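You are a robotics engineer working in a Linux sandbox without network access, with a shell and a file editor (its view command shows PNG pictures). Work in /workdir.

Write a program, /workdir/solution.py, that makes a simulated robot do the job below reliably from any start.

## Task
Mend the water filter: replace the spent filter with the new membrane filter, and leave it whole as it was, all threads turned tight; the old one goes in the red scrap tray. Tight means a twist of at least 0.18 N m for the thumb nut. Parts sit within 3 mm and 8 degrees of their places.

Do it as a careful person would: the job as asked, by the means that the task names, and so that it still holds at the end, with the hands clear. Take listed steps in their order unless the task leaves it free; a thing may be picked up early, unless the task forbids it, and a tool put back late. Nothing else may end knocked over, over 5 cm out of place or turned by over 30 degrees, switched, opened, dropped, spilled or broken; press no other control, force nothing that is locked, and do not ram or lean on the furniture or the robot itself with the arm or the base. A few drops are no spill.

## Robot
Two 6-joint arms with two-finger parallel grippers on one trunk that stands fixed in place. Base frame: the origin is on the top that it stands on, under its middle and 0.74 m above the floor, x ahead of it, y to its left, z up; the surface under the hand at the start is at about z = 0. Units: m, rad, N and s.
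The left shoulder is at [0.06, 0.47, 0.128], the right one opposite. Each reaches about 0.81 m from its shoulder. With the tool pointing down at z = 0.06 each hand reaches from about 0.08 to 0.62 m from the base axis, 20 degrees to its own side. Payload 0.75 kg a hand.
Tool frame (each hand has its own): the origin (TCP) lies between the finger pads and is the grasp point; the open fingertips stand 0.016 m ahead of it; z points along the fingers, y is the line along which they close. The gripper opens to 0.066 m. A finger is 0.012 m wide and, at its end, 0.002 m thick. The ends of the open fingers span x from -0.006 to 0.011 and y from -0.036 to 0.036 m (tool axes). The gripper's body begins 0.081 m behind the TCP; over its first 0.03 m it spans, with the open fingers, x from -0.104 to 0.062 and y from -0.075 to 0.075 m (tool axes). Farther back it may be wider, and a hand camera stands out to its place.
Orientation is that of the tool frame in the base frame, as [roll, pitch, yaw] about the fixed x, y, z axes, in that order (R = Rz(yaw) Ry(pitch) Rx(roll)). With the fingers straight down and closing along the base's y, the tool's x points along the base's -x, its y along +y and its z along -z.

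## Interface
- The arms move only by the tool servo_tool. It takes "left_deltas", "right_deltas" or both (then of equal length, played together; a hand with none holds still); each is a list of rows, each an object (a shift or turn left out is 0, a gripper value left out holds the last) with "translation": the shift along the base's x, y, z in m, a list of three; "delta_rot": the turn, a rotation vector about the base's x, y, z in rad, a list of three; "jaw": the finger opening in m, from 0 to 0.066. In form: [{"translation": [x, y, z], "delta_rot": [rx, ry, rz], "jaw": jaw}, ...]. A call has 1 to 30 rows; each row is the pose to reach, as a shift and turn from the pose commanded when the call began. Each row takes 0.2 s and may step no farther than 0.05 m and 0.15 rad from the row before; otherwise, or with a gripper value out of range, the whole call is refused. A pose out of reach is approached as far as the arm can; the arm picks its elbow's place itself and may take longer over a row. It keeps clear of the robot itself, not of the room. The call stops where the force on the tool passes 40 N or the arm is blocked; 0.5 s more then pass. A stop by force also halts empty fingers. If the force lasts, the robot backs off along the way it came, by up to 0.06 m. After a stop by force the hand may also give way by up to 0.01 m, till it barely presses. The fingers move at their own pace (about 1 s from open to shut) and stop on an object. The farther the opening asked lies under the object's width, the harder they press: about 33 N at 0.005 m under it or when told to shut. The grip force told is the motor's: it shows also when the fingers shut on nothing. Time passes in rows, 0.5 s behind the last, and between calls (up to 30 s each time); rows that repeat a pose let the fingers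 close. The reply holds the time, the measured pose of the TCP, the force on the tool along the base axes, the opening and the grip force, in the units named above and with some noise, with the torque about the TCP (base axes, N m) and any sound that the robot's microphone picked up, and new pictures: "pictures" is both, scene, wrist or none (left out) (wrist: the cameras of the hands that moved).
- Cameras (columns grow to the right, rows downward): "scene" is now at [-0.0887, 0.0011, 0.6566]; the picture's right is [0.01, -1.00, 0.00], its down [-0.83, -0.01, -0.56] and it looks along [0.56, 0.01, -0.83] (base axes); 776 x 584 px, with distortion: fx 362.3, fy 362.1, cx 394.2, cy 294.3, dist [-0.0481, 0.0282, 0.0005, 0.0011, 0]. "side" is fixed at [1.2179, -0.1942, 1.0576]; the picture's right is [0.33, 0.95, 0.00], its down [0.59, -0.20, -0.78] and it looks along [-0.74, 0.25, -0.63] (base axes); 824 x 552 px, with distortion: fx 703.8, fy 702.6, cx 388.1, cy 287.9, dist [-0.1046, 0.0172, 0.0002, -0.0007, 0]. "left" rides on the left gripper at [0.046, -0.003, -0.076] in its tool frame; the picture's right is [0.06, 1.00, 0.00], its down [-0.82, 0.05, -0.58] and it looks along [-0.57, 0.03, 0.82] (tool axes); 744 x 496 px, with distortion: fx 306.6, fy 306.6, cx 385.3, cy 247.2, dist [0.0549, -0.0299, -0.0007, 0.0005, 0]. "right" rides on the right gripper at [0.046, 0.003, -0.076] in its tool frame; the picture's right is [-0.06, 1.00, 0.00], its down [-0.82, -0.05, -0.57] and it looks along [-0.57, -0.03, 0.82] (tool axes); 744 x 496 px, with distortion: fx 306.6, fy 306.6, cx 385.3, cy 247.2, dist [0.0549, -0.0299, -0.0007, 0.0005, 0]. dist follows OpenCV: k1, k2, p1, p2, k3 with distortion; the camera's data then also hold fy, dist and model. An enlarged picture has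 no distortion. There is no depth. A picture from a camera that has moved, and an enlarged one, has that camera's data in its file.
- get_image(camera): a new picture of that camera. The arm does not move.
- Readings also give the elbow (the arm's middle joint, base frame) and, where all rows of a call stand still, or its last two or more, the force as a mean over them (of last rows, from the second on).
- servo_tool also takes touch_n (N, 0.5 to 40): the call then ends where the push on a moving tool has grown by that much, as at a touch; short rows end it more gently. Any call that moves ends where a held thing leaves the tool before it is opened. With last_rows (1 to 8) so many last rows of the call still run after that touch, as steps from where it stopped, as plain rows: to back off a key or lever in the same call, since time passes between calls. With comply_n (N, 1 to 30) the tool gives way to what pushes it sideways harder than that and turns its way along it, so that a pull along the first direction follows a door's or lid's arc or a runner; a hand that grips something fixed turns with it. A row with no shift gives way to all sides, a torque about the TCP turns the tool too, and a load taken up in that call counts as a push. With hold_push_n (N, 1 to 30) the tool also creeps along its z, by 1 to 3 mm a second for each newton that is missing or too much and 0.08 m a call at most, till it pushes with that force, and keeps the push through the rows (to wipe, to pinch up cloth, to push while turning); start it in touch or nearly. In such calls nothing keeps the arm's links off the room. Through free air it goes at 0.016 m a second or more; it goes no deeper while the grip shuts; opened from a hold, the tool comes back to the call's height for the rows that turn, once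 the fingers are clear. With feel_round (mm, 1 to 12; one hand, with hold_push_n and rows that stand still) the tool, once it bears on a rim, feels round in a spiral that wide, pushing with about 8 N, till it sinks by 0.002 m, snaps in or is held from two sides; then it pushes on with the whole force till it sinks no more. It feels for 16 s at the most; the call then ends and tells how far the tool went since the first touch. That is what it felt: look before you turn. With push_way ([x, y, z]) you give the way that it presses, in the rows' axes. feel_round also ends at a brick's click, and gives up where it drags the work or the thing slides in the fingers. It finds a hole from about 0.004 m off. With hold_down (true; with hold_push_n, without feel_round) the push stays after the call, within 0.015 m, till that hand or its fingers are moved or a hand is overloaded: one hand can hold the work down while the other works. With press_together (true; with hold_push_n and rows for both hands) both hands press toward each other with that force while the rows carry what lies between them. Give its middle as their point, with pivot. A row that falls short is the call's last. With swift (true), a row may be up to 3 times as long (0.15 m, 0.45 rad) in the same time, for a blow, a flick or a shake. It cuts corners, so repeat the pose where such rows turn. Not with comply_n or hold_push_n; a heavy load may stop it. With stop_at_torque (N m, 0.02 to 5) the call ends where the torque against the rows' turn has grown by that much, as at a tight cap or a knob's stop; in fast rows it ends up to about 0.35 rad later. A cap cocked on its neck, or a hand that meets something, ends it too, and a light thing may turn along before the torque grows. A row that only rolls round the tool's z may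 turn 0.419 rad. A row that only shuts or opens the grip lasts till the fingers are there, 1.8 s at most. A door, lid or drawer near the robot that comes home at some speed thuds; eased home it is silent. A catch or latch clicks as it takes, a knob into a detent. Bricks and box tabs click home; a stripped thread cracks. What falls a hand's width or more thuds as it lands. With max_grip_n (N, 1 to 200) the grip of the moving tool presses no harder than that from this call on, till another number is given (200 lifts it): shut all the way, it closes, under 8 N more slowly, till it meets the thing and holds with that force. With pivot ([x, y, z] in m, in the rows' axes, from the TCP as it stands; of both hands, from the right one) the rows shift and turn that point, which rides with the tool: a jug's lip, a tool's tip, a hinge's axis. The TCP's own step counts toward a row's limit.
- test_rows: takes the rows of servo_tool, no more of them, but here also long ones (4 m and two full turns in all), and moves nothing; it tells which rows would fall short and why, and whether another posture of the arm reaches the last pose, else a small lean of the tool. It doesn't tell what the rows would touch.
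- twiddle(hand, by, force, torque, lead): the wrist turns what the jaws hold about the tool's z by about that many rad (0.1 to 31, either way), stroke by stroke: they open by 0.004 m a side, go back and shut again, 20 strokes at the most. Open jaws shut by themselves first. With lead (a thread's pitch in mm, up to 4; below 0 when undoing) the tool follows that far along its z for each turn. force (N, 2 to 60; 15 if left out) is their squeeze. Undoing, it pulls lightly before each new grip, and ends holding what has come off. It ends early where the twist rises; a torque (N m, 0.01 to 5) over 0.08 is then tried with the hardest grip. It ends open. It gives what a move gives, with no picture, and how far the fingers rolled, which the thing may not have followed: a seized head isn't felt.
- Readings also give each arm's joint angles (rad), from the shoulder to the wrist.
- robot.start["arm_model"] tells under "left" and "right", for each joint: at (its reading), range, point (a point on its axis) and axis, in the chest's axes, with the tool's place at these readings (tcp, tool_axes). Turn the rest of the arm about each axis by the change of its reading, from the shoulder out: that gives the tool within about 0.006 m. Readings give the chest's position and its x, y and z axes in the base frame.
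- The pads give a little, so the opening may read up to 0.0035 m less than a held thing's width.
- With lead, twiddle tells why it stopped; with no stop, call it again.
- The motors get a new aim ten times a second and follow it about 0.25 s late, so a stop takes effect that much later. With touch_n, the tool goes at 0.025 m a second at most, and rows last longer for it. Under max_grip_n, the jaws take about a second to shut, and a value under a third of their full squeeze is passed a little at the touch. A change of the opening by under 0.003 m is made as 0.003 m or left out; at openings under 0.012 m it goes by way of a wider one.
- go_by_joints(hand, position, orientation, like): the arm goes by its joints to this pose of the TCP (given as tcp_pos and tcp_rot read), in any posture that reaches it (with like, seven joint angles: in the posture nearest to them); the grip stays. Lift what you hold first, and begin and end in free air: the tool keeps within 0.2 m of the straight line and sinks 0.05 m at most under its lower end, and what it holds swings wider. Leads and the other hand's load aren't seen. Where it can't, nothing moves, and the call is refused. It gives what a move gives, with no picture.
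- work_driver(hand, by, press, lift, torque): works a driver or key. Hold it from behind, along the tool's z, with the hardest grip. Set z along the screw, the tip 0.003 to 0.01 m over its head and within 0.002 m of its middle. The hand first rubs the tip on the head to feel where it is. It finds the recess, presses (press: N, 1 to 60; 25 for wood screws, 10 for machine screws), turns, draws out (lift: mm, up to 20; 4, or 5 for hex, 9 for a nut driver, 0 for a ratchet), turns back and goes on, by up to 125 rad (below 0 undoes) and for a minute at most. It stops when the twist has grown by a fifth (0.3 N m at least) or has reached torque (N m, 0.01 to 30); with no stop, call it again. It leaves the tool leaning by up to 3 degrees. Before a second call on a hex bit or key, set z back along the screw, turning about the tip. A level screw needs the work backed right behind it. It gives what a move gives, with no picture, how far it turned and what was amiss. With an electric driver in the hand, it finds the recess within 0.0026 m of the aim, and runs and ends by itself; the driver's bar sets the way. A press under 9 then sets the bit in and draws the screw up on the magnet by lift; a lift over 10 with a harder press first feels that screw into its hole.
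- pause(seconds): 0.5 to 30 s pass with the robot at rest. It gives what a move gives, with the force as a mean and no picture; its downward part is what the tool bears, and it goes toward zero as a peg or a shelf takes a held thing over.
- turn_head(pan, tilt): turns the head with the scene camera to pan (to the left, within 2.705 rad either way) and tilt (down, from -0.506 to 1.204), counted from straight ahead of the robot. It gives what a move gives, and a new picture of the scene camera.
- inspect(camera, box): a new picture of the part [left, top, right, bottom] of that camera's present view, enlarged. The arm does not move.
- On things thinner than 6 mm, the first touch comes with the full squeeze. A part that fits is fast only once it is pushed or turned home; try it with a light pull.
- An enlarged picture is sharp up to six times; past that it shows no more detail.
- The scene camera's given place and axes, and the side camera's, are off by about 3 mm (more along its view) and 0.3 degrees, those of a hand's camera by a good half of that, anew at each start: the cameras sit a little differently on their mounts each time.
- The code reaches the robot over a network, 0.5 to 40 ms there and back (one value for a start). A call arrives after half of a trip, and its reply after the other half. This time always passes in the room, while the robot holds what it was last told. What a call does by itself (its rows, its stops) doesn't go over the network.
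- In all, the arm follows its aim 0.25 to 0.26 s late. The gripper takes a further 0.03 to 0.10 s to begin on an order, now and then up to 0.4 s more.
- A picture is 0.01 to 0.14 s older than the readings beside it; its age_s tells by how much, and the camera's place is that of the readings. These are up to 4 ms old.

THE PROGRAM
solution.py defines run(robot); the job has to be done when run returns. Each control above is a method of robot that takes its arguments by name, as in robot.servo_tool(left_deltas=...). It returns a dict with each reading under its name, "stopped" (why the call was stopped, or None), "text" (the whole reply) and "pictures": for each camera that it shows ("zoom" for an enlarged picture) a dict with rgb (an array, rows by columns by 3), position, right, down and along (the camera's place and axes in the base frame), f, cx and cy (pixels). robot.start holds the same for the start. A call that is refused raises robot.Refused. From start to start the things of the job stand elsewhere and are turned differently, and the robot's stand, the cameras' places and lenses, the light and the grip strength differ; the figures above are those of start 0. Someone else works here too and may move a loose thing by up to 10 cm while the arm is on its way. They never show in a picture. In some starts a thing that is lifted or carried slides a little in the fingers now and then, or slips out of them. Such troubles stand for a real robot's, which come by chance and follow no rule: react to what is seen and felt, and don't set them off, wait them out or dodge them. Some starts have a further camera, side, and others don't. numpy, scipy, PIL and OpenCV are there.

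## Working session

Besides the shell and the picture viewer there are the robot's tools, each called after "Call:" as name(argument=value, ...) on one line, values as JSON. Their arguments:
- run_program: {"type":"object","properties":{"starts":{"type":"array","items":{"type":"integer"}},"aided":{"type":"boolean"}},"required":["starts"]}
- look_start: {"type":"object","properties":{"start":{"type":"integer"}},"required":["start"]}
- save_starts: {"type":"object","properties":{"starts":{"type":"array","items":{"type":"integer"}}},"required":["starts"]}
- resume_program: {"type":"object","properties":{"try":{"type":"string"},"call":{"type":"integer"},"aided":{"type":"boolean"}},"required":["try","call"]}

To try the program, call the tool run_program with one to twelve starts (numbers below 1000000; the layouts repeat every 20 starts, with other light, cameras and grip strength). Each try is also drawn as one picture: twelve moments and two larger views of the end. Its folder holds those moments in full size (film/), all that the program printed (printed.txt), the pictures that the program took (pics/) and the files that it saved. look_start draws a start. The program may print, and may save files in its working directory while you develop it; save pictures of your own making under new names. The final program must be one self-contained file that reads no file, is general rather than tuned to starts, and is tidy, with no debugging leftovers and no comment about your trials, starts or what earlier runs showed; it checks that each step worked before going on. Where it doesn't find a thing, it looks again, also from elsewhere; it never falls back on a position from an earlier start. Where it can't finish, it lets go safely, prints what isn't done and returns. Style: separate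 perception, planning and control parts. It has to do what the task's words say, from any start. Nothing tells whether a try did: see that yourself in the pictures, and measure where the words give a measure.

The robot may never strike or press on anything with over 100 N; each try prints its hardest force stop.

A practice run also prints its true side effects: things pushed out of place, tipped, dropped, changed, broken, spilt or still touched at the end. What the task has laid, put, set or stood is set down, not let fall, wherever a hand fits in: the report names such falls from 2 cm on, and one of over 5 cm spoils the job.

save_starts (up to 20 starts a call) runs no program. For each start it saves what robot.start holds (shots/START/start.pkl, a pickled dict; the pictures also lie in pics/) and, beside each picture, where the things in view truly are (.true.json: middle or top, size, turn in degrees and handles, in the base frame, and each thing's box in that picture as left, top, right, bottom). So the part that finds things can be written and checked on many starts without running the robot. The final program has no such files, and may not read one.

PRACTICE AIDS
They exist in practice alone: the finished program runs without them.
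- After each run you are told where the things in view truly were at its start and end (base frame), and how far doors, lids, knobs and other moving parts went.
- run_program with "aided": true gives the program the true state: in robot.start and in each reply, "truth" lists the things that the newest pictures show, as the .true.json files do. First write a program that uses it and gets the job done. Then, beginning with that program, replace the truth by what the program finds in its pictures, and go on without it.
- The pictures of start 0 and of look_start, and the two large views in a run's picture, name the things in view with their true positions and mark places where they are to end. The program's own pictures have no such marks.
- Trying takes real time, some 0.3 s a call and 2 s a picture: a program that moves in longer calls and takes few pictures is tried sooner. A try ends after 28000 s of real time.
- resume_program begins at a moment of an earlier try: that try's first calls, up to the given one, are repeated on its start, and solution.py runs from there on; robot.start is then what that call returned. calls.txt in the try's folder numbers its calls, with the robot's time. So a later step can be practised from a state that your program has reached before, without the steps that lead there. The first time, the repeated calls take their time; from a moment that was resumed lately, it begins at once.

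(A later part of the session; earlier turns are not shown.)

```bash
cd /workdir; ls; wc -l src/*; cat build.sh; cat src/a_geom.py
```

```text
__pycache__
ba.py
build.sh
dev.py
kin0.py
mock.py
mont.py
pics
runs
shots
solution.py
src
src_old
start0
t1.py
t10.py
t11.py
t2.py
t3.py
t4.py
t5.py
t6.py
t7.py
t8.py
t9.py
v
  240 src/a_geom.py
  112 src/b_kit.py
  280 src/c_vision.py
  230 src/d_arm.py
  184 src/d_scene.py
   67 src/x_exp1.py
   86 src/x_exp2.py
   21 src/z_rec.py
 1220 total
#!/bin/bash
cd /workdir/src; cat a_geom.py b_kit.py c_vision.py d_arm.py "$@" > ../solution.py; python3 -m py_compile ../solution.py
import cv2
import numpy as np
from scipy.optimize import linear_sum_assignment
from scipy.spatial import ConvexHull
from scipy.spatial.transform import Rotation

# ======================================================================================
# Geometry: poses are 4 x 4 matrices, lengths are metres, angles radians
# ======================================================================================

MM = 0.001
DEG = np.pi / 180
EX, EY, EZ = np.eye(3)


def turn(vector):
    return cv2.Rodrigues(np.asarray(vector, float).reshape(3, 1))[0]


def turn_vector(matrix):
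    return Rotation.from_matrix(matrix).as_rotvec()


def pose(position=(0, 0, 0), rotation=None):
    result = np.eye(4)
    result[:3, 3] = position
    if rotation is not None:
        result[:3, :3] = rotation
    return result


def inverse(p):
    return pose(-p[:3, :3].T @ p[:3, 3], p[:3, :3].T)


def tidied(p):
    """The pose with rounding errors taken out of its rotation."""
    rotation = p[:3, :3]
    return pose(p[:3, 3], rotation @ (3 * np.eye(3) - rotation.T @ rotation) / 2)


def apply(p, points):
    return np.asarray(points, float) @ p[:3, :3].T + p[:3, 3]


def shifted(p, shift):
    return pose(p[:3, 3] + shift, p[:3, :3])


def nudged(p, step):
    """The pose after a shift (step[:3]) and a turn about its origin (step[3:]), in outer axes."""
    return pose(p[:3, 3] + step[:3], turn(step[3:]) @ p[:3, :3])


def difference(goal, p):
    """The step for which nudged(p, step) is the goal."""
    return np.r_[goal[:3, 3] - p[:3, 3], turn_vector(goal[:3, :3] @ p[:3, :3].T)]


def norm(vectors):
    return np.sqrt(np.sum(np.square(vectors), axis=-1))


def unit(vectors):
    return vectors / np.maximum(norm(vectors), 1e-12)[..., None]


def angle_between(a, b):
    return float(np.arccos(np.clip(unit(a) @ unit(b), -1, 1)))


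def wrapped(angle):
    return (angle + np.pi) % (2 * np.pi) - np.pi


def yaw_of(p):
    return float(np.arctan2(p[1, 0] - p[0, 1], p[0, 0] + p[1, 1]))


def upright(position, yaw=0.0):
    return pose(position, turn(EZ * yaw))


def raised(p, height):
    return shifted(p, EZ * height)


def grid(*axes):
    return np.stack(np.meshgrid(*axes), -1).reshape(-1, len(axes))


# ======================================================================================
# Solids: they give points along their edges, can be hit by rays, and tell their distance
# ======================================================================================

EDGE_STEP = 1.0 * MM


def line_samples(a, b):
    count = max(2, int(norm(b - a) / EDGE_STEP))
    along = (np.arange(count) + 0.5)[:, None] / count
    return a + along * (b - a), np.tile((b - a) / count, (count, 1))


def join_samples(samples):
    if not samples:
        return np.zeros((0, 3)), np.zeros((0, 3))
    return np.vstack([s[0] for s in samples]), np.vstack([s[1] for s in samples])


class Hull:
    """The convex hull of some corners. Without 'traced' it only hides what is behind it."""

    def __init__(self, corners, material, traced=True):
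        self.corners = np.array(corners, float)
        self.material = material
        hull = ConvexHull(self.corners)
        self.faces = hull.simplices
        self.planes = np.unique(np.round(hull.equations, 8), axis=0)
        self.middle = (self.corners.min(0) + self.corners.max(0)) / 2
        self.radius = norm(self.corners - self.middle).max()
        creases = set()
        for face, others in enumerate(hull.neighbors if traced else []):
            for other in others:
                if hull.equations[face, :3] @ hull.equations[other, :3] < 0.999:
                    creases.add(tuple(sorted(set(hull.simplices[face]) & set(hull.simplices[other]))))
        self.creases = join_samples([line_samples(*self.corners[list(c)]) for c in sorted(creases)])

    def edges(self, eye):
        return self.creases

    def hit(self, eye, rays):
        slope = self.planes[:, :3] @ rays.T
        gap = -(self.planes[:, :3] @ eye + self.planes[:, 3])[:, None]
        reach = gap / np.where(np.abs(slope) < 1e-12, 1e-12, slope)
        enter = np.where(slope < 0, reach, -np.inf).max(0)
        leave = np.where(slope >= 0, reach, np.inf).min(0)
        return np.where((enter < leave) & (enter > 0), enter, np.inf)

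    def distance(self, points):
        return (points @ self.planes[:, :3].T + self.planes[:, 3]).max(-1)

    def skin(self, step=0.01):
        """Points on the surface, about a step apart."""
        points = []
        for a, b, c in self.corners[self.faces]:
            count = int(np.ceil(max(norm(a - b), norm(b - c), norm(c - a)) / step))
            u, v = grid(*[np.linspace(0, 1, count + 1)] * 2).T
            points.append((a + np.outer(u, b - a) + np.outer(v, c - a))[u + v < 1.001])
        points = np.vstack(points)
        return np.vstack([self.corners, points[np.unique(np.round(points / step), axis=0, return_index=True)[1]]])


def block(size_x, size_y, low, high, material, at=(0, 0), traced=True):
    corners = [(at[0] + sx * size_x / 2, at[1] + sy * size_y / 2, z)
               for sx in (-1, 1) for sy in (-1, 1) for z in (low, high)]
    return Hull(corners, material, traced)


class Round:
    """A solid of revolution about the z axis of its frame, given by (radius, height) pairs."""

    def __init__(self, profile, material, frame=None, traced=True):
        self.profile = np.array(profile, float)
        self.material = material
        self.frame = np.eye(4) if frame is None else frame
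        self.back = inverse(self.frame)
        self.traced = traced
        low, high = self.profile[0, 1], self.profile[-1, 1]
        self.middle = apply(self.frame, [0, 0, (low + high) / 2])
        self.radius = np.hypot(self.profile[:, 0].max(), (high - low) / 2)
        self.bands = [(r0, z0, z1, (r1 - r0) / (z1 - z0))
                      for (r0, z0), (r1, z1) in zip(self.profile, self.profile[1:]) if z1 > z0]
        rims = []
        for radius, z in self.profile if traced else []:
            count = max(40, int(2 * np.pi * radius / EDGE_STEP))
            angles = np.arange(count) * 2 * np.pi / count
            cos, sin = radius * np.cos(angles), radius * np.sin(angles)
            rims.append((np.c_[cos, sin, np.full(count, z)], np.c_[-sin, cos, 0 * cos] * 2 * np.pi / count))
        self.rims = join_samples(rims)

    def edges(self, eye):
        x, y, z = apply(self.back, eye)
        samples = [self.rims]
        for r0, z0, z1, slope in self.bands if self.traced else []:
            ratio = (r0 + slope * (z - z0)) / max(np.hypot(x, y), 1e-9)
            for side in (-1, 1) if abs(ratio) < 1 else ():
                angle = np.arctan2(y, x) + side * np.arccos(ratio)
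                out = np.array([np.cos(angle), np.sin(angle), 0])
                samples.append(line_samples(r0 * out + z0 * EZ, (r0 + slope * (z1 - z0)) * out + z1 * EZ))
        points, steps = join_samples(samples)
        return apply(self.frame, points), steps @ self.frame[:3, :3].T

    def hit(self, eye, rays):
        ex, ey, ez = apply(self.back, eye)
        dx, dy, dz = (rays @ self.frame[:3, :3]).T
        dz = np.where(np.abs(dz) < 1e-9, 1e-9, dz)
        best = np.full(len(rays), np.inf)
        for r0, z0, z1, slope in self.bands:
            level = r0 + slope * (ez - z0)
            a = dx * dx + dy * dy - (slope * dz) ** 2
            a = np.where(np.abs(a) < 1e-12, 1e-12, a)
            b = ex * dx + ey * dy - level * slope * dz
            square = b * b - a * (ex * ex + ey * ey - level * level)
            reach = (-b - np.sqrt(np.maximum(square, 0))) / a
            z = ez + reach * dz
            best = np.where((square > 0) & (z >= z0) & (z <= z1) & (reach > 0) & (reach < best), reach, best)
            for z, radius in ((z0, r0), (z1, r0 + slope * (z1 - z0))):
                reach = (z - ez) / dz
                inside = (ex + reach * dx) ** 2 + (ey + reach * dy) ** 2 <= radius * radius
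                best = np.where(inside & (reach > 0) & (reach < best), reach, best)
        return best

    def distance(self, points):
        x, y, z = apply(self.back, points).T
        aside = np.hypot(x, y) - self.profile[:, 0].max()
        beyond = np.maximum(self.profile[0, 1] - z, z - self.profile[-1, 1])
        return np.where((aside > 0) & (beyond > 0), np.hypot(aside, beyond), np.maximum(aside, beyond))

    def skin(self, step=0.01):
        radius, low, high = self.profile[:, 0].max(), self.profile[0, 1], self.profile[-1, 1]
        angle, z = grid(np.arange(12) * np.pi / 6, np.linspace(low, high, 2 + int((high - low) / step))).T
        return apply(self.frame, np.c_[radius * np.cos(angle), radius * np.sin(angle), z])


class Body:
    """Solids that move as one."""

    def __init__(self, name, solids, place=None):
        self.name = name
        self.solids = solids
        self.place = np.eye(4) if place is None else place

    def distance(self, points):
        local = apply(inverse(self.place), points)
        return np.min([solid.distance(local) for solid in self.solids], axis=0)

    def skin(self, step=0.01):
        return np.vstack([solid.skin(step) for solid in self.solids])
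```

```bash
cd /workdir; cat src/b_kit.py; cat src/c_vision.py
```

```text
# ======================================================================================
# The kit and the fingers: what they look like. The rack's frame has its y along the row
# of filters and z = 0 on the table; a part's frame is at the middle of its underside
# ======================================================================================

# name: redness, blueness, their spreads, least and greatest brightness (see colour_features)
MATERIALS = {
    "unknown": (0.0, 0.0, 9.0, 9.0, 0.0, 9.0),
    "hidden": (0.0, 0.0, 9.0, 9.0, 0.0, 9.0),
    "table": (0.04, -0.10, 0.09, 0.14, 4.8, 5.6),
    "mat": (-0.25, 0.27, 0.11, 0.12, 4.1, 5.25),
    "base": (-0.10, 0.05, 0.08, 0.08, 4.1, 5.2),
    "steel": (0.0, 0.03, 0.09, 0.09, 4.2, 5.6),
    "black": (0.0, 0.02, 0.14, 0.14, 2.5, 4.3),
    "white": (0.0, -0.01, 0.07, 0.08, 5.1, 5.6),
    "seal": (-0.6, 0.5, 0.35, 0.25, 4.5, 5.5),
    "blue": (-0.6, 0.5, 0.35, 0.25, 4.4, 5.5),
    "green": (-0.75, -0.45, 0.35, 0.2, 4.1, 5.3),
    "brown": (0.45, -0.55, 0.18, 0.3, 3.9, 5.2),
    "yellow": (0.17, -1.0, 0.11, 0.45, 4.7, 5.6),
    "cork": (0.35, -0.45, 0.16, 0.22, 4.3, 5.4),
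    "red": (1.05, -0.05, 0.35, 0.18, 4.3, 5.5),
}
MATERIAL = {name: number for number, name in enumerate(MATERIALS)}
MATERIAL_TABLE = np.array(list(MATERIALS.values()), np.float32)
SPENT, FRESH = "brown", "yellow"
FITTED_COLOURS = ("white", "blue", SPENT, "green")

MAT_SIZE, MAT_TOP = np.array([0.3058, 0.6756]), 0.009
PITCH, STUD_Y, STUD_TOP, BASE_TOP = 0.063, 0.150, 0.176, 0.0422
FOOT_Z, FILTER_RADIUS, FILTER_SHOULDER, FILTER_HEIGHT, NIPPLE_RADIUS = 0.023, 0.024, 0.125, 0.149, 0.008
LABEL_HEIGHTS, LABEL_HALF_ANGLE = (0.040, 0.100), 78 * DEG
BAR_Z, BAR_SIZE = 0.1482, (0.0371, 0.3355, 0.009)
NUT_Z, NUT_RADIUS, NUT_HEIGHT, THREAD_LEAD = 0.1572, 0.0146, 0.017, 0.00125
LINK_Z, PIPE_Z, PIPE_RADIUS = 0.158, 0.0256, 0.0075
TRAY_SIZE, TRAY_FLOOR = (0.1992, 0.1031, 0.035), 0.004
SLOT_YS = PITCH * np.array([1.5, 0.5, -0.5, -1.5])


def board_solids():
    return [block(*MAT_SIZE + 0.08, -0.01, 0, "table", traced=False),
            block(*MAT_SIZE + 0.004, 0, MAT_TOP - 0.0002, "table", traced=False),
            block(*MAT_SIZE, MAT_TOP - 0.0002, MAT_TOP, "mat")]


def rack_solids():
    solids = [block(0.0913, 0.3438, MAT_TOP, 0.0112, "steel"),
              block(0.083, 0.335, 0.0112, BASE_TOP, "base", traced=False)]
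    for y in (-STUD_Y, STUD_Y):
        solids.append(Round([(0.007, BASE_TOP), (0.007, BAR_Z)], "steel", pose((0, y, 0))))
        solids.append(Round([(0.004, BAR_Z), (0.004, STUD_TOP - MM), (0.003, STUD_TOP)], "steel", pose((0, y, 0))))
    return solids


def ring_solids():
    return [Round([(0.030, 0), (0.030, 0.0137)], "cork")]


def filter_solids(colour):
    radius, top, nipple = FILTER_RADIUS, FILTER_SHOULDER, NIPPLE_RADIUS
    return [Round([(radius - 0.0042, 0), (radius, 0.0042), (radius, BASE_TOP - FOOT_Z), (radius, top - 0.0042),
                   (radius - 0.0042, top)], colour),
            Round([(nipple, top), (nipple, FILTER_HEIGHT - 0.0027), (nipple - 0.0015, FILTER_HEIGHT)], "white")]


def bar_solids():
    top = BAR_SIZE[2]
    holes = [(y, 0.0092) for y in SLOT_YS] + [(-STUD_Y, 0.0052), (STUD_Y, 0.0052)]
    return [block(*BAR_SIZE[:2], 0, top, "steel")] + [
        Round([(radius, top), (radius, top + 0.0001)], "unknown", pose((0, y, 0))) for y, radius in holes]


def nut_solids():
    return [Round([(0.0100, 0), (0.0100, 0.003)], "black", traced=False),
            Round([(NUT_RADIUS - 0.0007, 0.003), (NUT_RADIUS, 0.0037), (NUT_RADIUS, NUT_HEIGHT - 0.0007),
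                   (NUT_RADIUS - 0.0007, NUT_HEIGHT)], "black")]


def link_solids():
    solids = [Round([(PIPE_RADIUS, -PITCH / 2), (PIPE_RADIUS, PITCH / 2)], "white",
                    pose((0, 0, PIPE_Z), turn(EX * np.pi / 2)))]
    for y in (-PITCH / 2, PITCH / 2):
        solids.append(Round([(0.0125, 0.0046), (0.0125, 0.031), (0.0097, 0.034)], "white", pose((0, y, 0))))
        solids.append(Round([(0.01245, 0), (0.01245, 0.0046)], "seal", pose((0, y, 0))))
    return solids


def tray_solids():
    length, width, height = TRAY_SIZE
    return [Hull([(sx * (length / 2 - a), sy * (width / 2 - b), z) for sx in (-1, 1) for sy in (-1, 1)
                  for a, b in ((0.006, 0), (0, 0.006)) for z in (0, height)], "red")]


def finger_solids(opening, traced=False):
    """Both fingers in the tool's frame; only their blades have a known outline."""
    blade = np.array([(8.7, 0.2, 16.7), (-1.4, -0.1, 15.95), (-22.3, 5.65, -42.2), (15.6, 17.7, -19.9)]) * MM
    back = np.array([(8, 3, 9), (-1, 2, 10), (19, 7, -27), (19, 60, -27), (24, 7, -81), (24, 60, -81),
                     (-24, 7, -42), (-30, 7, -81), (-30, 60, -81)]) * MM
    solids = []
    for side in (-1, 1):
        placed = lambda corners: (corners + (0, opening / 2, 0)) * (1, side, 1)
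        solids += [Hull(placed(blade), "black" if traced else "hidden", traced),
                   Hull(placed(back[2:] if traced else back), "hidden", False)]
    return solids


def gripper_solids():
    """The gripper's body and its camera, in the tool's frame."""
    return [block(0.166, 0.150, -0.20, -0.081, "hidden", (-0.021, 0), False),
            block(0.055, 0.050, -0.10, -0.064, "hidden", (0.055, 0), False)]



# ======================================================================================
# Perception: pictures, and fitting the solids' outlines to them
# ======================================================================================

class View:
    """A picture with its lens. Points and rays are in the camera's frame."""

    def __init__(self, picture):
        self.rgb = np.ascontiguousarray(picture["rgb"]).astype(np.float32)
        self.size = np.array(self.rgb.shape[1::-1])
        self.focal = np.array([picture["f"], picture.get("fy") or picture["f"]], float)
        self.centre = np.array([picture["cx"], picture["cy"]], float) - 0.5
        self.bend = np.array(picture["dist"], float) if picture.get("dist") is not None else np.zeros(5)
        axes = np.array([picture["right"], picture["down"], picture["along"]], float).T
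        self.told = pose(picture["position"], Rotation.from_matrix(axes).as_matrix())
        self.place = self.told.copy()

    def distorted(self, flat):
        k1, k2, p1, p2, k3 = self.bend
        x, y = flat[..., 0], flat[..., 1]
        r2 = np.minimum(x * x + y * y, 2.6)
        radial = 1 + r2 * (k1 + r2 * (k2 + r2 * k3))
        return np.stack([x * radial + 2 * p1 * x * y + p2 * (r2 + 2 * x * x),
                         y * radial + p1 * (r2 + 2 * y * y) + 2 * p2 * x * y], axis=-1)

    def project(self, points):
        flat = points[..., :2] / np.maximum(points[..., 2:], 1e-4)
        return self.distorted(flat) * self.focal + self.centre

    def rays(self, pixels):
        bent = (np.asarray(pixels, float) - self.centre) / self.focal
        flat = bent
        for _ in range(6 if self.bend.any() else 0):
            flat = flat + bent - self.distorted(flat)
        return unit(np.concatenate([flat, np.ones_like(flat[..., :1])], axis=-1))

    def pixels_of(self, world_points):
        return self.project(apply(inverse(self.place), world_points))

    def point_at(self, pixel, height):
        ray = self.rays(pixel) @ self.place[:3, :3].T
        return self.place[:3, 3] + ray * ((height - self.place[2, 3]) / ray[..., 2:])

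    def contains(self, pixels, margin=3):
        return np.all((pixels > margin) & (pixels < self.size - 1 - margin), axis=-1)

    def colours(self, pixels):
        grid = np.ascontiguousarray(pixels, np.float32).reshape(len(pixels), -1, 2)
        found = cv2.remap(self.rgb, grid, None, cv2.INTER_LINEAR, borderMode=cv2.BORDER_REPLICATE)
        return found.reshape(pixels.shape[:-1] + (3,))


def colour_features(rgb):
    """Redness, blueness and brightness, all on a log scale."""
    logs = np.log(np.asarray(rgb, np.float32) + 12)
    return np.stack([logs[..., 0] - logs[..., 1], logs[..., 2] - logs[..., 1], logs.max(-1)], axis=-1)


def likeness(features, material):
    """From 0 to 1: how well colours suit a material (an index, or one index for each colour)."""
    red, blue, red_spread, blue_spread, darkest, brightest = np.moveaxis(MATERIAL_TABLE[material], -1, 0)
    outside = np.maximum(np.maximum(darkest - features[..., 2], features[..., 2] - brightest), 0)
    return np.exp(-0.5 * (((features[..., 0] - red) / red_spread) ** 2
                          + ((features[..., 1] - blue) / blue_spread) ** 2 + (outside / 0.18) ** 2))


def cast(view, bodies, rays):
    """For each ray: the distance to the first solid, its material and the number of its body."""
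    depth = np.full(len(rays), np.inf)
    material = np.full(len(rays), MATERIAL["unknown"])
    owner = np.full(len(rays), -1)
    for number, body in enumerate(bodies):
        camera = inverse(body.place) @ view.place
        eye, local = camera[:3, 3], rays @ camera[:3, :3].T
        for solid in body.solids:
            offset = solid.middle - eye
            near = np.flatnonzero(offset @ offset - np.maximum(local @ offset, 0) ** 2 <= solid.radius ** 2)
            if len(near):
                reach = solid.hit(eye, local[near])
                closer = reach < depth[near]
                near = near[closer]
                depth[near], material[near], owner[near] = reach[closer], MATERIAL[solid.material], number
    return depth, material, owner


class Outline:
    """The points of the bodies' edges that a view shows with another material on either side."""

    def __init__(self, view, bodies, spacing=4.0):
        points, steps, owners, solids = [], [], [], []
        for number, body in enumerate(bodies):
            eye = apply(inverse(body.place), view.place[:3, 3])
            for index, solid in enumerate(body.solids):
                local, step = solid.edges(eye)
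                points.append(local)
                steps.append(step)
                owners.append(np.full(len(local), number))
                solids.append(np.full(len(local), index))
        self.view, self.bodies = view, bodies
        self.points, self.owner, self.solid = np.vstack(points), np.concatenate(owners), np.concatenate(solids)
        seen = self.in_camera()
        pixels = view.project(seen)
        along = view.project(self.in_camera(self.points + np.vstack(steps))) - pixels
        length = norm(along) * (view.contains(pixels) & (seen[:, 2] > 0.4 * norm(seen)))
        keep = np.flatnonzero(np.diff(np.floor(np.cumsum(length) / spacing), prepend=0) > 0)
        normal = unit(along[keep]) @ np.array([[0, 1], [-1, 0]])
        probes = pixels[keep, None] + normal[:, None] * np.array([-2.4, -0.6, 0, 0.6, 2.4])[:, None]
        depth, material, _ = (a.reshape(-1, 5) for a in cast(view, bodies, view.rays(probes.reshape(-1, 2))))
        clear = ((depth[:, 2] > norm(seen[keep]) - 0.6 * MM) & (material[:, 1] != material[:, 3])
                 & (material[:, 0] == material[:, 1]) & (material[:, 3] == material[:, 4])
                 & np.all(material != MATERIAL["hidden"], axis=1))
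        self.index = keep = keep[clear]
        self.points, self.owner, self.solid = self.points[keep], self.owner[keep], self.solid[keep]
        self.pixels, self.normal, self.sides = pixels[keep], normal[clear], material[clear][:, [0, 4]]

    def in_camera(self, points=None):
        points = self.points if points is None else points
        frames = np.array([inverse(self.view.place) @ body.place for body in self.bodies])[self.owner]
        return np.einsum("nij,nj->ni", frames[:, :3, :3], points) + frames[:, :3, 3]

    def offsets(self):
        """How far each point has moved along its normal since the outline was made, in pixels."""
        return np.sum((self.view.project(self.in_camera()) - self.pixels) * self.normal, axis=1)

    def search(self, reach, keep=3):
        """Finds the likeliest steps of colour across each edge, within so many pixels."""
        pad = 5
        half = int(2 * reach) + pad
        across = np.arange(-half, half + 1) * 0.5
        line = self.pixels[:, None] + self.normal[:, None] * across[:, None]
        aside = self.normal[:, None, ::-1] * (1, -1)
        profile = sum(self.view.colours(line + k * aside) for k in (-1, 0, 1)) / 3
        slope = norm(profile[:, pad + 1:-pad + 3] + profile[:, pad:-pad + 2]
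                     - profile[:, pad - 2:-pad] - profile[:, pad - 3:-pad - 1]) / 2
        before, middle, after = slope[:, :-2], slope[:, 1:-1], slope[:, 2:]
        features = colour_features(profile)
        suits = (np.sqrt(likeness(features[:, 1:-2 * pad + 1], self.sides[:, :1]) + 0.002)
                 * np.sqrt(likeness(features[:, 2 * pad - 1:-1], self.sides[:, 1:]) + 0.002))
        score = suits * middle ** 2 / (middle ** 2 + 18 ** 2)
        score *= (middle >= before) & (middle > after) & self.view.contains(line[:, pad:-pad], 1)
        where = across[pad:-pad] + 0.25 * (before - after) / np.minimum(before - 2 * middle + after, -1e-6)
        best = np.argsort(-score, axis=1)[:, :keep]
        self.found, self.score = np.take_along_axis(where, best, 1), np.take_along_axis(score, best, 1)

    def match(self, blur):
        """For each point the miss to its likeliest step, in pixels, and how sure that is (0 to 1)."""
        miss = self.found - self.offsets()[:, None]
        weight = self.score / (1 + (miss / (2 * blur)) ** 2) ** 2
        best = np.argmax(weight, axis=1)[:, None]
        return np.take_along_axis(miss, best, 1)[:, 0], np.take_along_axis(weight, best, 1)[:, 0]

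    def gradients(self):
        """The points in the world, and the change of their offsets with a shift of them."""
        seen = self.in_camera()
        base = self.view.project(seen)
        slopes = [np.sum((self.view.project(seen + 1e-5 * axis) - base) * self.normal, axis=1) / 1e-5
                  for axis in np.eye(3)]
        return apply(self.view.place, seen), np.array(slopes).T @ self.view.place[:3, :3].T


class Freedom:
    """Views and bodies that may move as one, about a frame, by about 'spread' along and about its axes."""

    def __init__(self, members, frame, spread):
        self.members = members
        self.frame = frame.copy()
        self.spread = np.array(spread, float)
        self.moved = np.zeros(6)
        self.doubt = self.spread.copy()

    def move(self, step):
        after = tidied(self.frame @ pose(step[:3], turn(step[3:])))
        for member in self.members:
            member.place = tidied(after @ inverse(self.frame) @ member.place)
        self.frame = after
        self.moved += step

    def columns(self, outline, points, slopes):
        sign = np.array([body in self.members for body in outline.bodies], float)[outline.owner]
        sign -= outline.view in self.members
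        axes = self.frame[:3, :3]
        return sign[:, None] * np.c_[slopes @ axes, np.cross(points - self.frame[:3, 3], slopes) @ axes]


def fit(sights, freedoms, reaches=(12, 4)):
    """Moves the freedoms till the outlines lie on the edges of the pictures; sights are (view, bodies)."""
    spread = np.concatenate([freedom.spread for freedom in freedoms])
    outlines = []
    for reach in reaches:
        outlines = [Outline(view, bodies, 4.0 if reach < 6 else 6.0) for view, bodies in sights]
        outlines = [outline for outline in outlines if len(outline.points)]
        for outline in outlines:
            outline.search(reach)
        for blur in np.geomspace(reach / 2, max(reach / 10, 0.4), 6):
            moved = np.concatenate([freedom.moved for freedom in freedoms])
            matrix, pull = np.eye(len(spread)), -moved / np.maximum(spread, 1e-12)
            for outline in outlines:
                miss, weight = outline.match(blur)
                points, slopes = outline.gradients()
                rows = np.hstack([freedom.columns(outline, points, slopes) for freedom in freedoms]) * spread
                weighted = rows.T * weight / (3 * blur) ** 2
                matrix += weighted @ rows
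                pull += weighted @ miss
            cover = np.linalg.inv(matrix)
            step, doubt = cover @ pull * spread, np.sqrt(np.diag(cover)) * spread
            for number, freedom in enumerate(freedoms):
                freedom.move(step[6 * number:6 * number + 6])
                freedom.doubt = doubt[6 * number:6 * number + 6]
    return outlines


def agreement(outlines, bodies):
    """The share of the bodies' outline that lies on fitting edges, and the number of such points."""
    hits = [np.zeros(0, bool)]
    for outline in outlines:
        miss, weight = outline.match(0.8)
        mine = np.array([body in bodies for body in outline.bodies])[outline.owner]
        hits.append(((np.abs(miss) < 1.2) & (weight > 0.1))[mine])
    hits = np.concatenate(hits)
    return (float(hits.mean()) if len(hits) else 0.0), int(hits.sum())


def coarse_turn(view, bodies, reach):
    """Turns the view, by up to so many radians, till the colours lie where the bodies put them."""
    grid = np.stack(np.meshgrid(np.arange(6, view.size[0], 12.0), np.arange(6, view.size[1], 12.0)), -1)
    rays = view.rays(grid.reshape(-1, 2))
    _, material, _ = cast(view, bodies, rays)
    known = material > MATERIAL["hidden"]
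    rays, material = rays[known], material[known]
    small = cv2.resize(view.rgb, None, fx=0.25, fy=0.25, interpolation=cv2.INTER_AREA)
    features = colour_features(small)
    maps = np.array([likeness(features, m) for m in range(len(MATERIALS))])
    maps = (maps + 0.03) / (maps.mean(axis=(1, 2), keepdims=True) + 0.03)
    maps = np.log(maps) * (likeness(features, MATERIAL["black"]) < 0.5)
    maps = np.pad(maps, ((0, 0), (1, 1), (1, 1)))
    best, span = np.zeros(3), reach
    while span > 0.25 * DEG:
        steps = np.linspace(-span, span, 7)
        trials = best + np.stack(np.meshgrid(steps, steps, steps), -1).reshape(-1, 3)
        cells = view.project(rays @ Rotation.from_rotvec(trials).as_matrix()) / 4 + 1.125
        columns = np.clip(cells[..., 0].astype(int), 0, maps.shape[2] - 1)
        rows = np.clip(cells[..., 1].astype(int), 0, maps.shape[1] - 1)
        best, span = trials[np.argmax(maps[material, rows, columns].sum(axis=1))], span * 0.4
    view.place = view.place @ pose(rotation=turn(best))

class Evidence:
    """Where a picture shows a material that the known bodies do not account for."""

    CELL = 3

    def __init__(self, view, bodies, material):
        small = cv2.resize(view.rgb, tuple(view.size // self.CELL), interpolation=cv2.INTER_AREA)
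        self.view, self.scale = view, view.size / small.shape[1::-1]
        cells = grid(np.arange(small.shape[1]), np.arange(small.shape[0]))
        depth, known, _ = cast(view, bodies, view.rays((cells + 0.5) * self.scale - 0.5))
        self.depth, known = depth.reshape(small.shape[:2]), known.reshape(small.shape[:2])
        features = colour_features(small)
        self.wanted = likeness(features, MATERIAL[material])
        self.odds = self.wanted - likeness(features, known) * (known > MATERIAL["hidden"])

    def score(self, points, size):
        """How well sets of points (the last two axes) lie in a patch of that material, about so large."""
        seen = apply(inverse(self.view.place), points)
        pixels = self.view.project(seen)
        window = int(3 * size / np.median(norm(seen)) * self.view.focal[0] / self.CELL) + 3
        odds = self.odds - 0.7 * cv2.blur(self.wanted, (window, window))
        column, row = np.moveaxis(np.clip(pixels / self.scale, 0, np.array(odds.shape[::-1]) - 1).astype(int), -1, 0)
        shown = self.view.contains(pixels) & (seen[..., 2] > 0) & (self.depth[row, column] > norm(seen) - 8 * MM)
        return np.mean(odds[row, column] * shown, axis=-1)


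def shown_colours(view, bodies, points):
    """The colour features at points of the bodies' surfaces, and which of them the view shows."""
    seen = apply(inverse(view.place), points)
    pixels = view.project(seen)
    shown = view.contains(pixels) & (seen[:, 2] > 0) & (cast(view, bodies, unit(seen))[0] > norm(seen) - 2 * MM)
    return colour_features(view.colours(pixels)), shown
```

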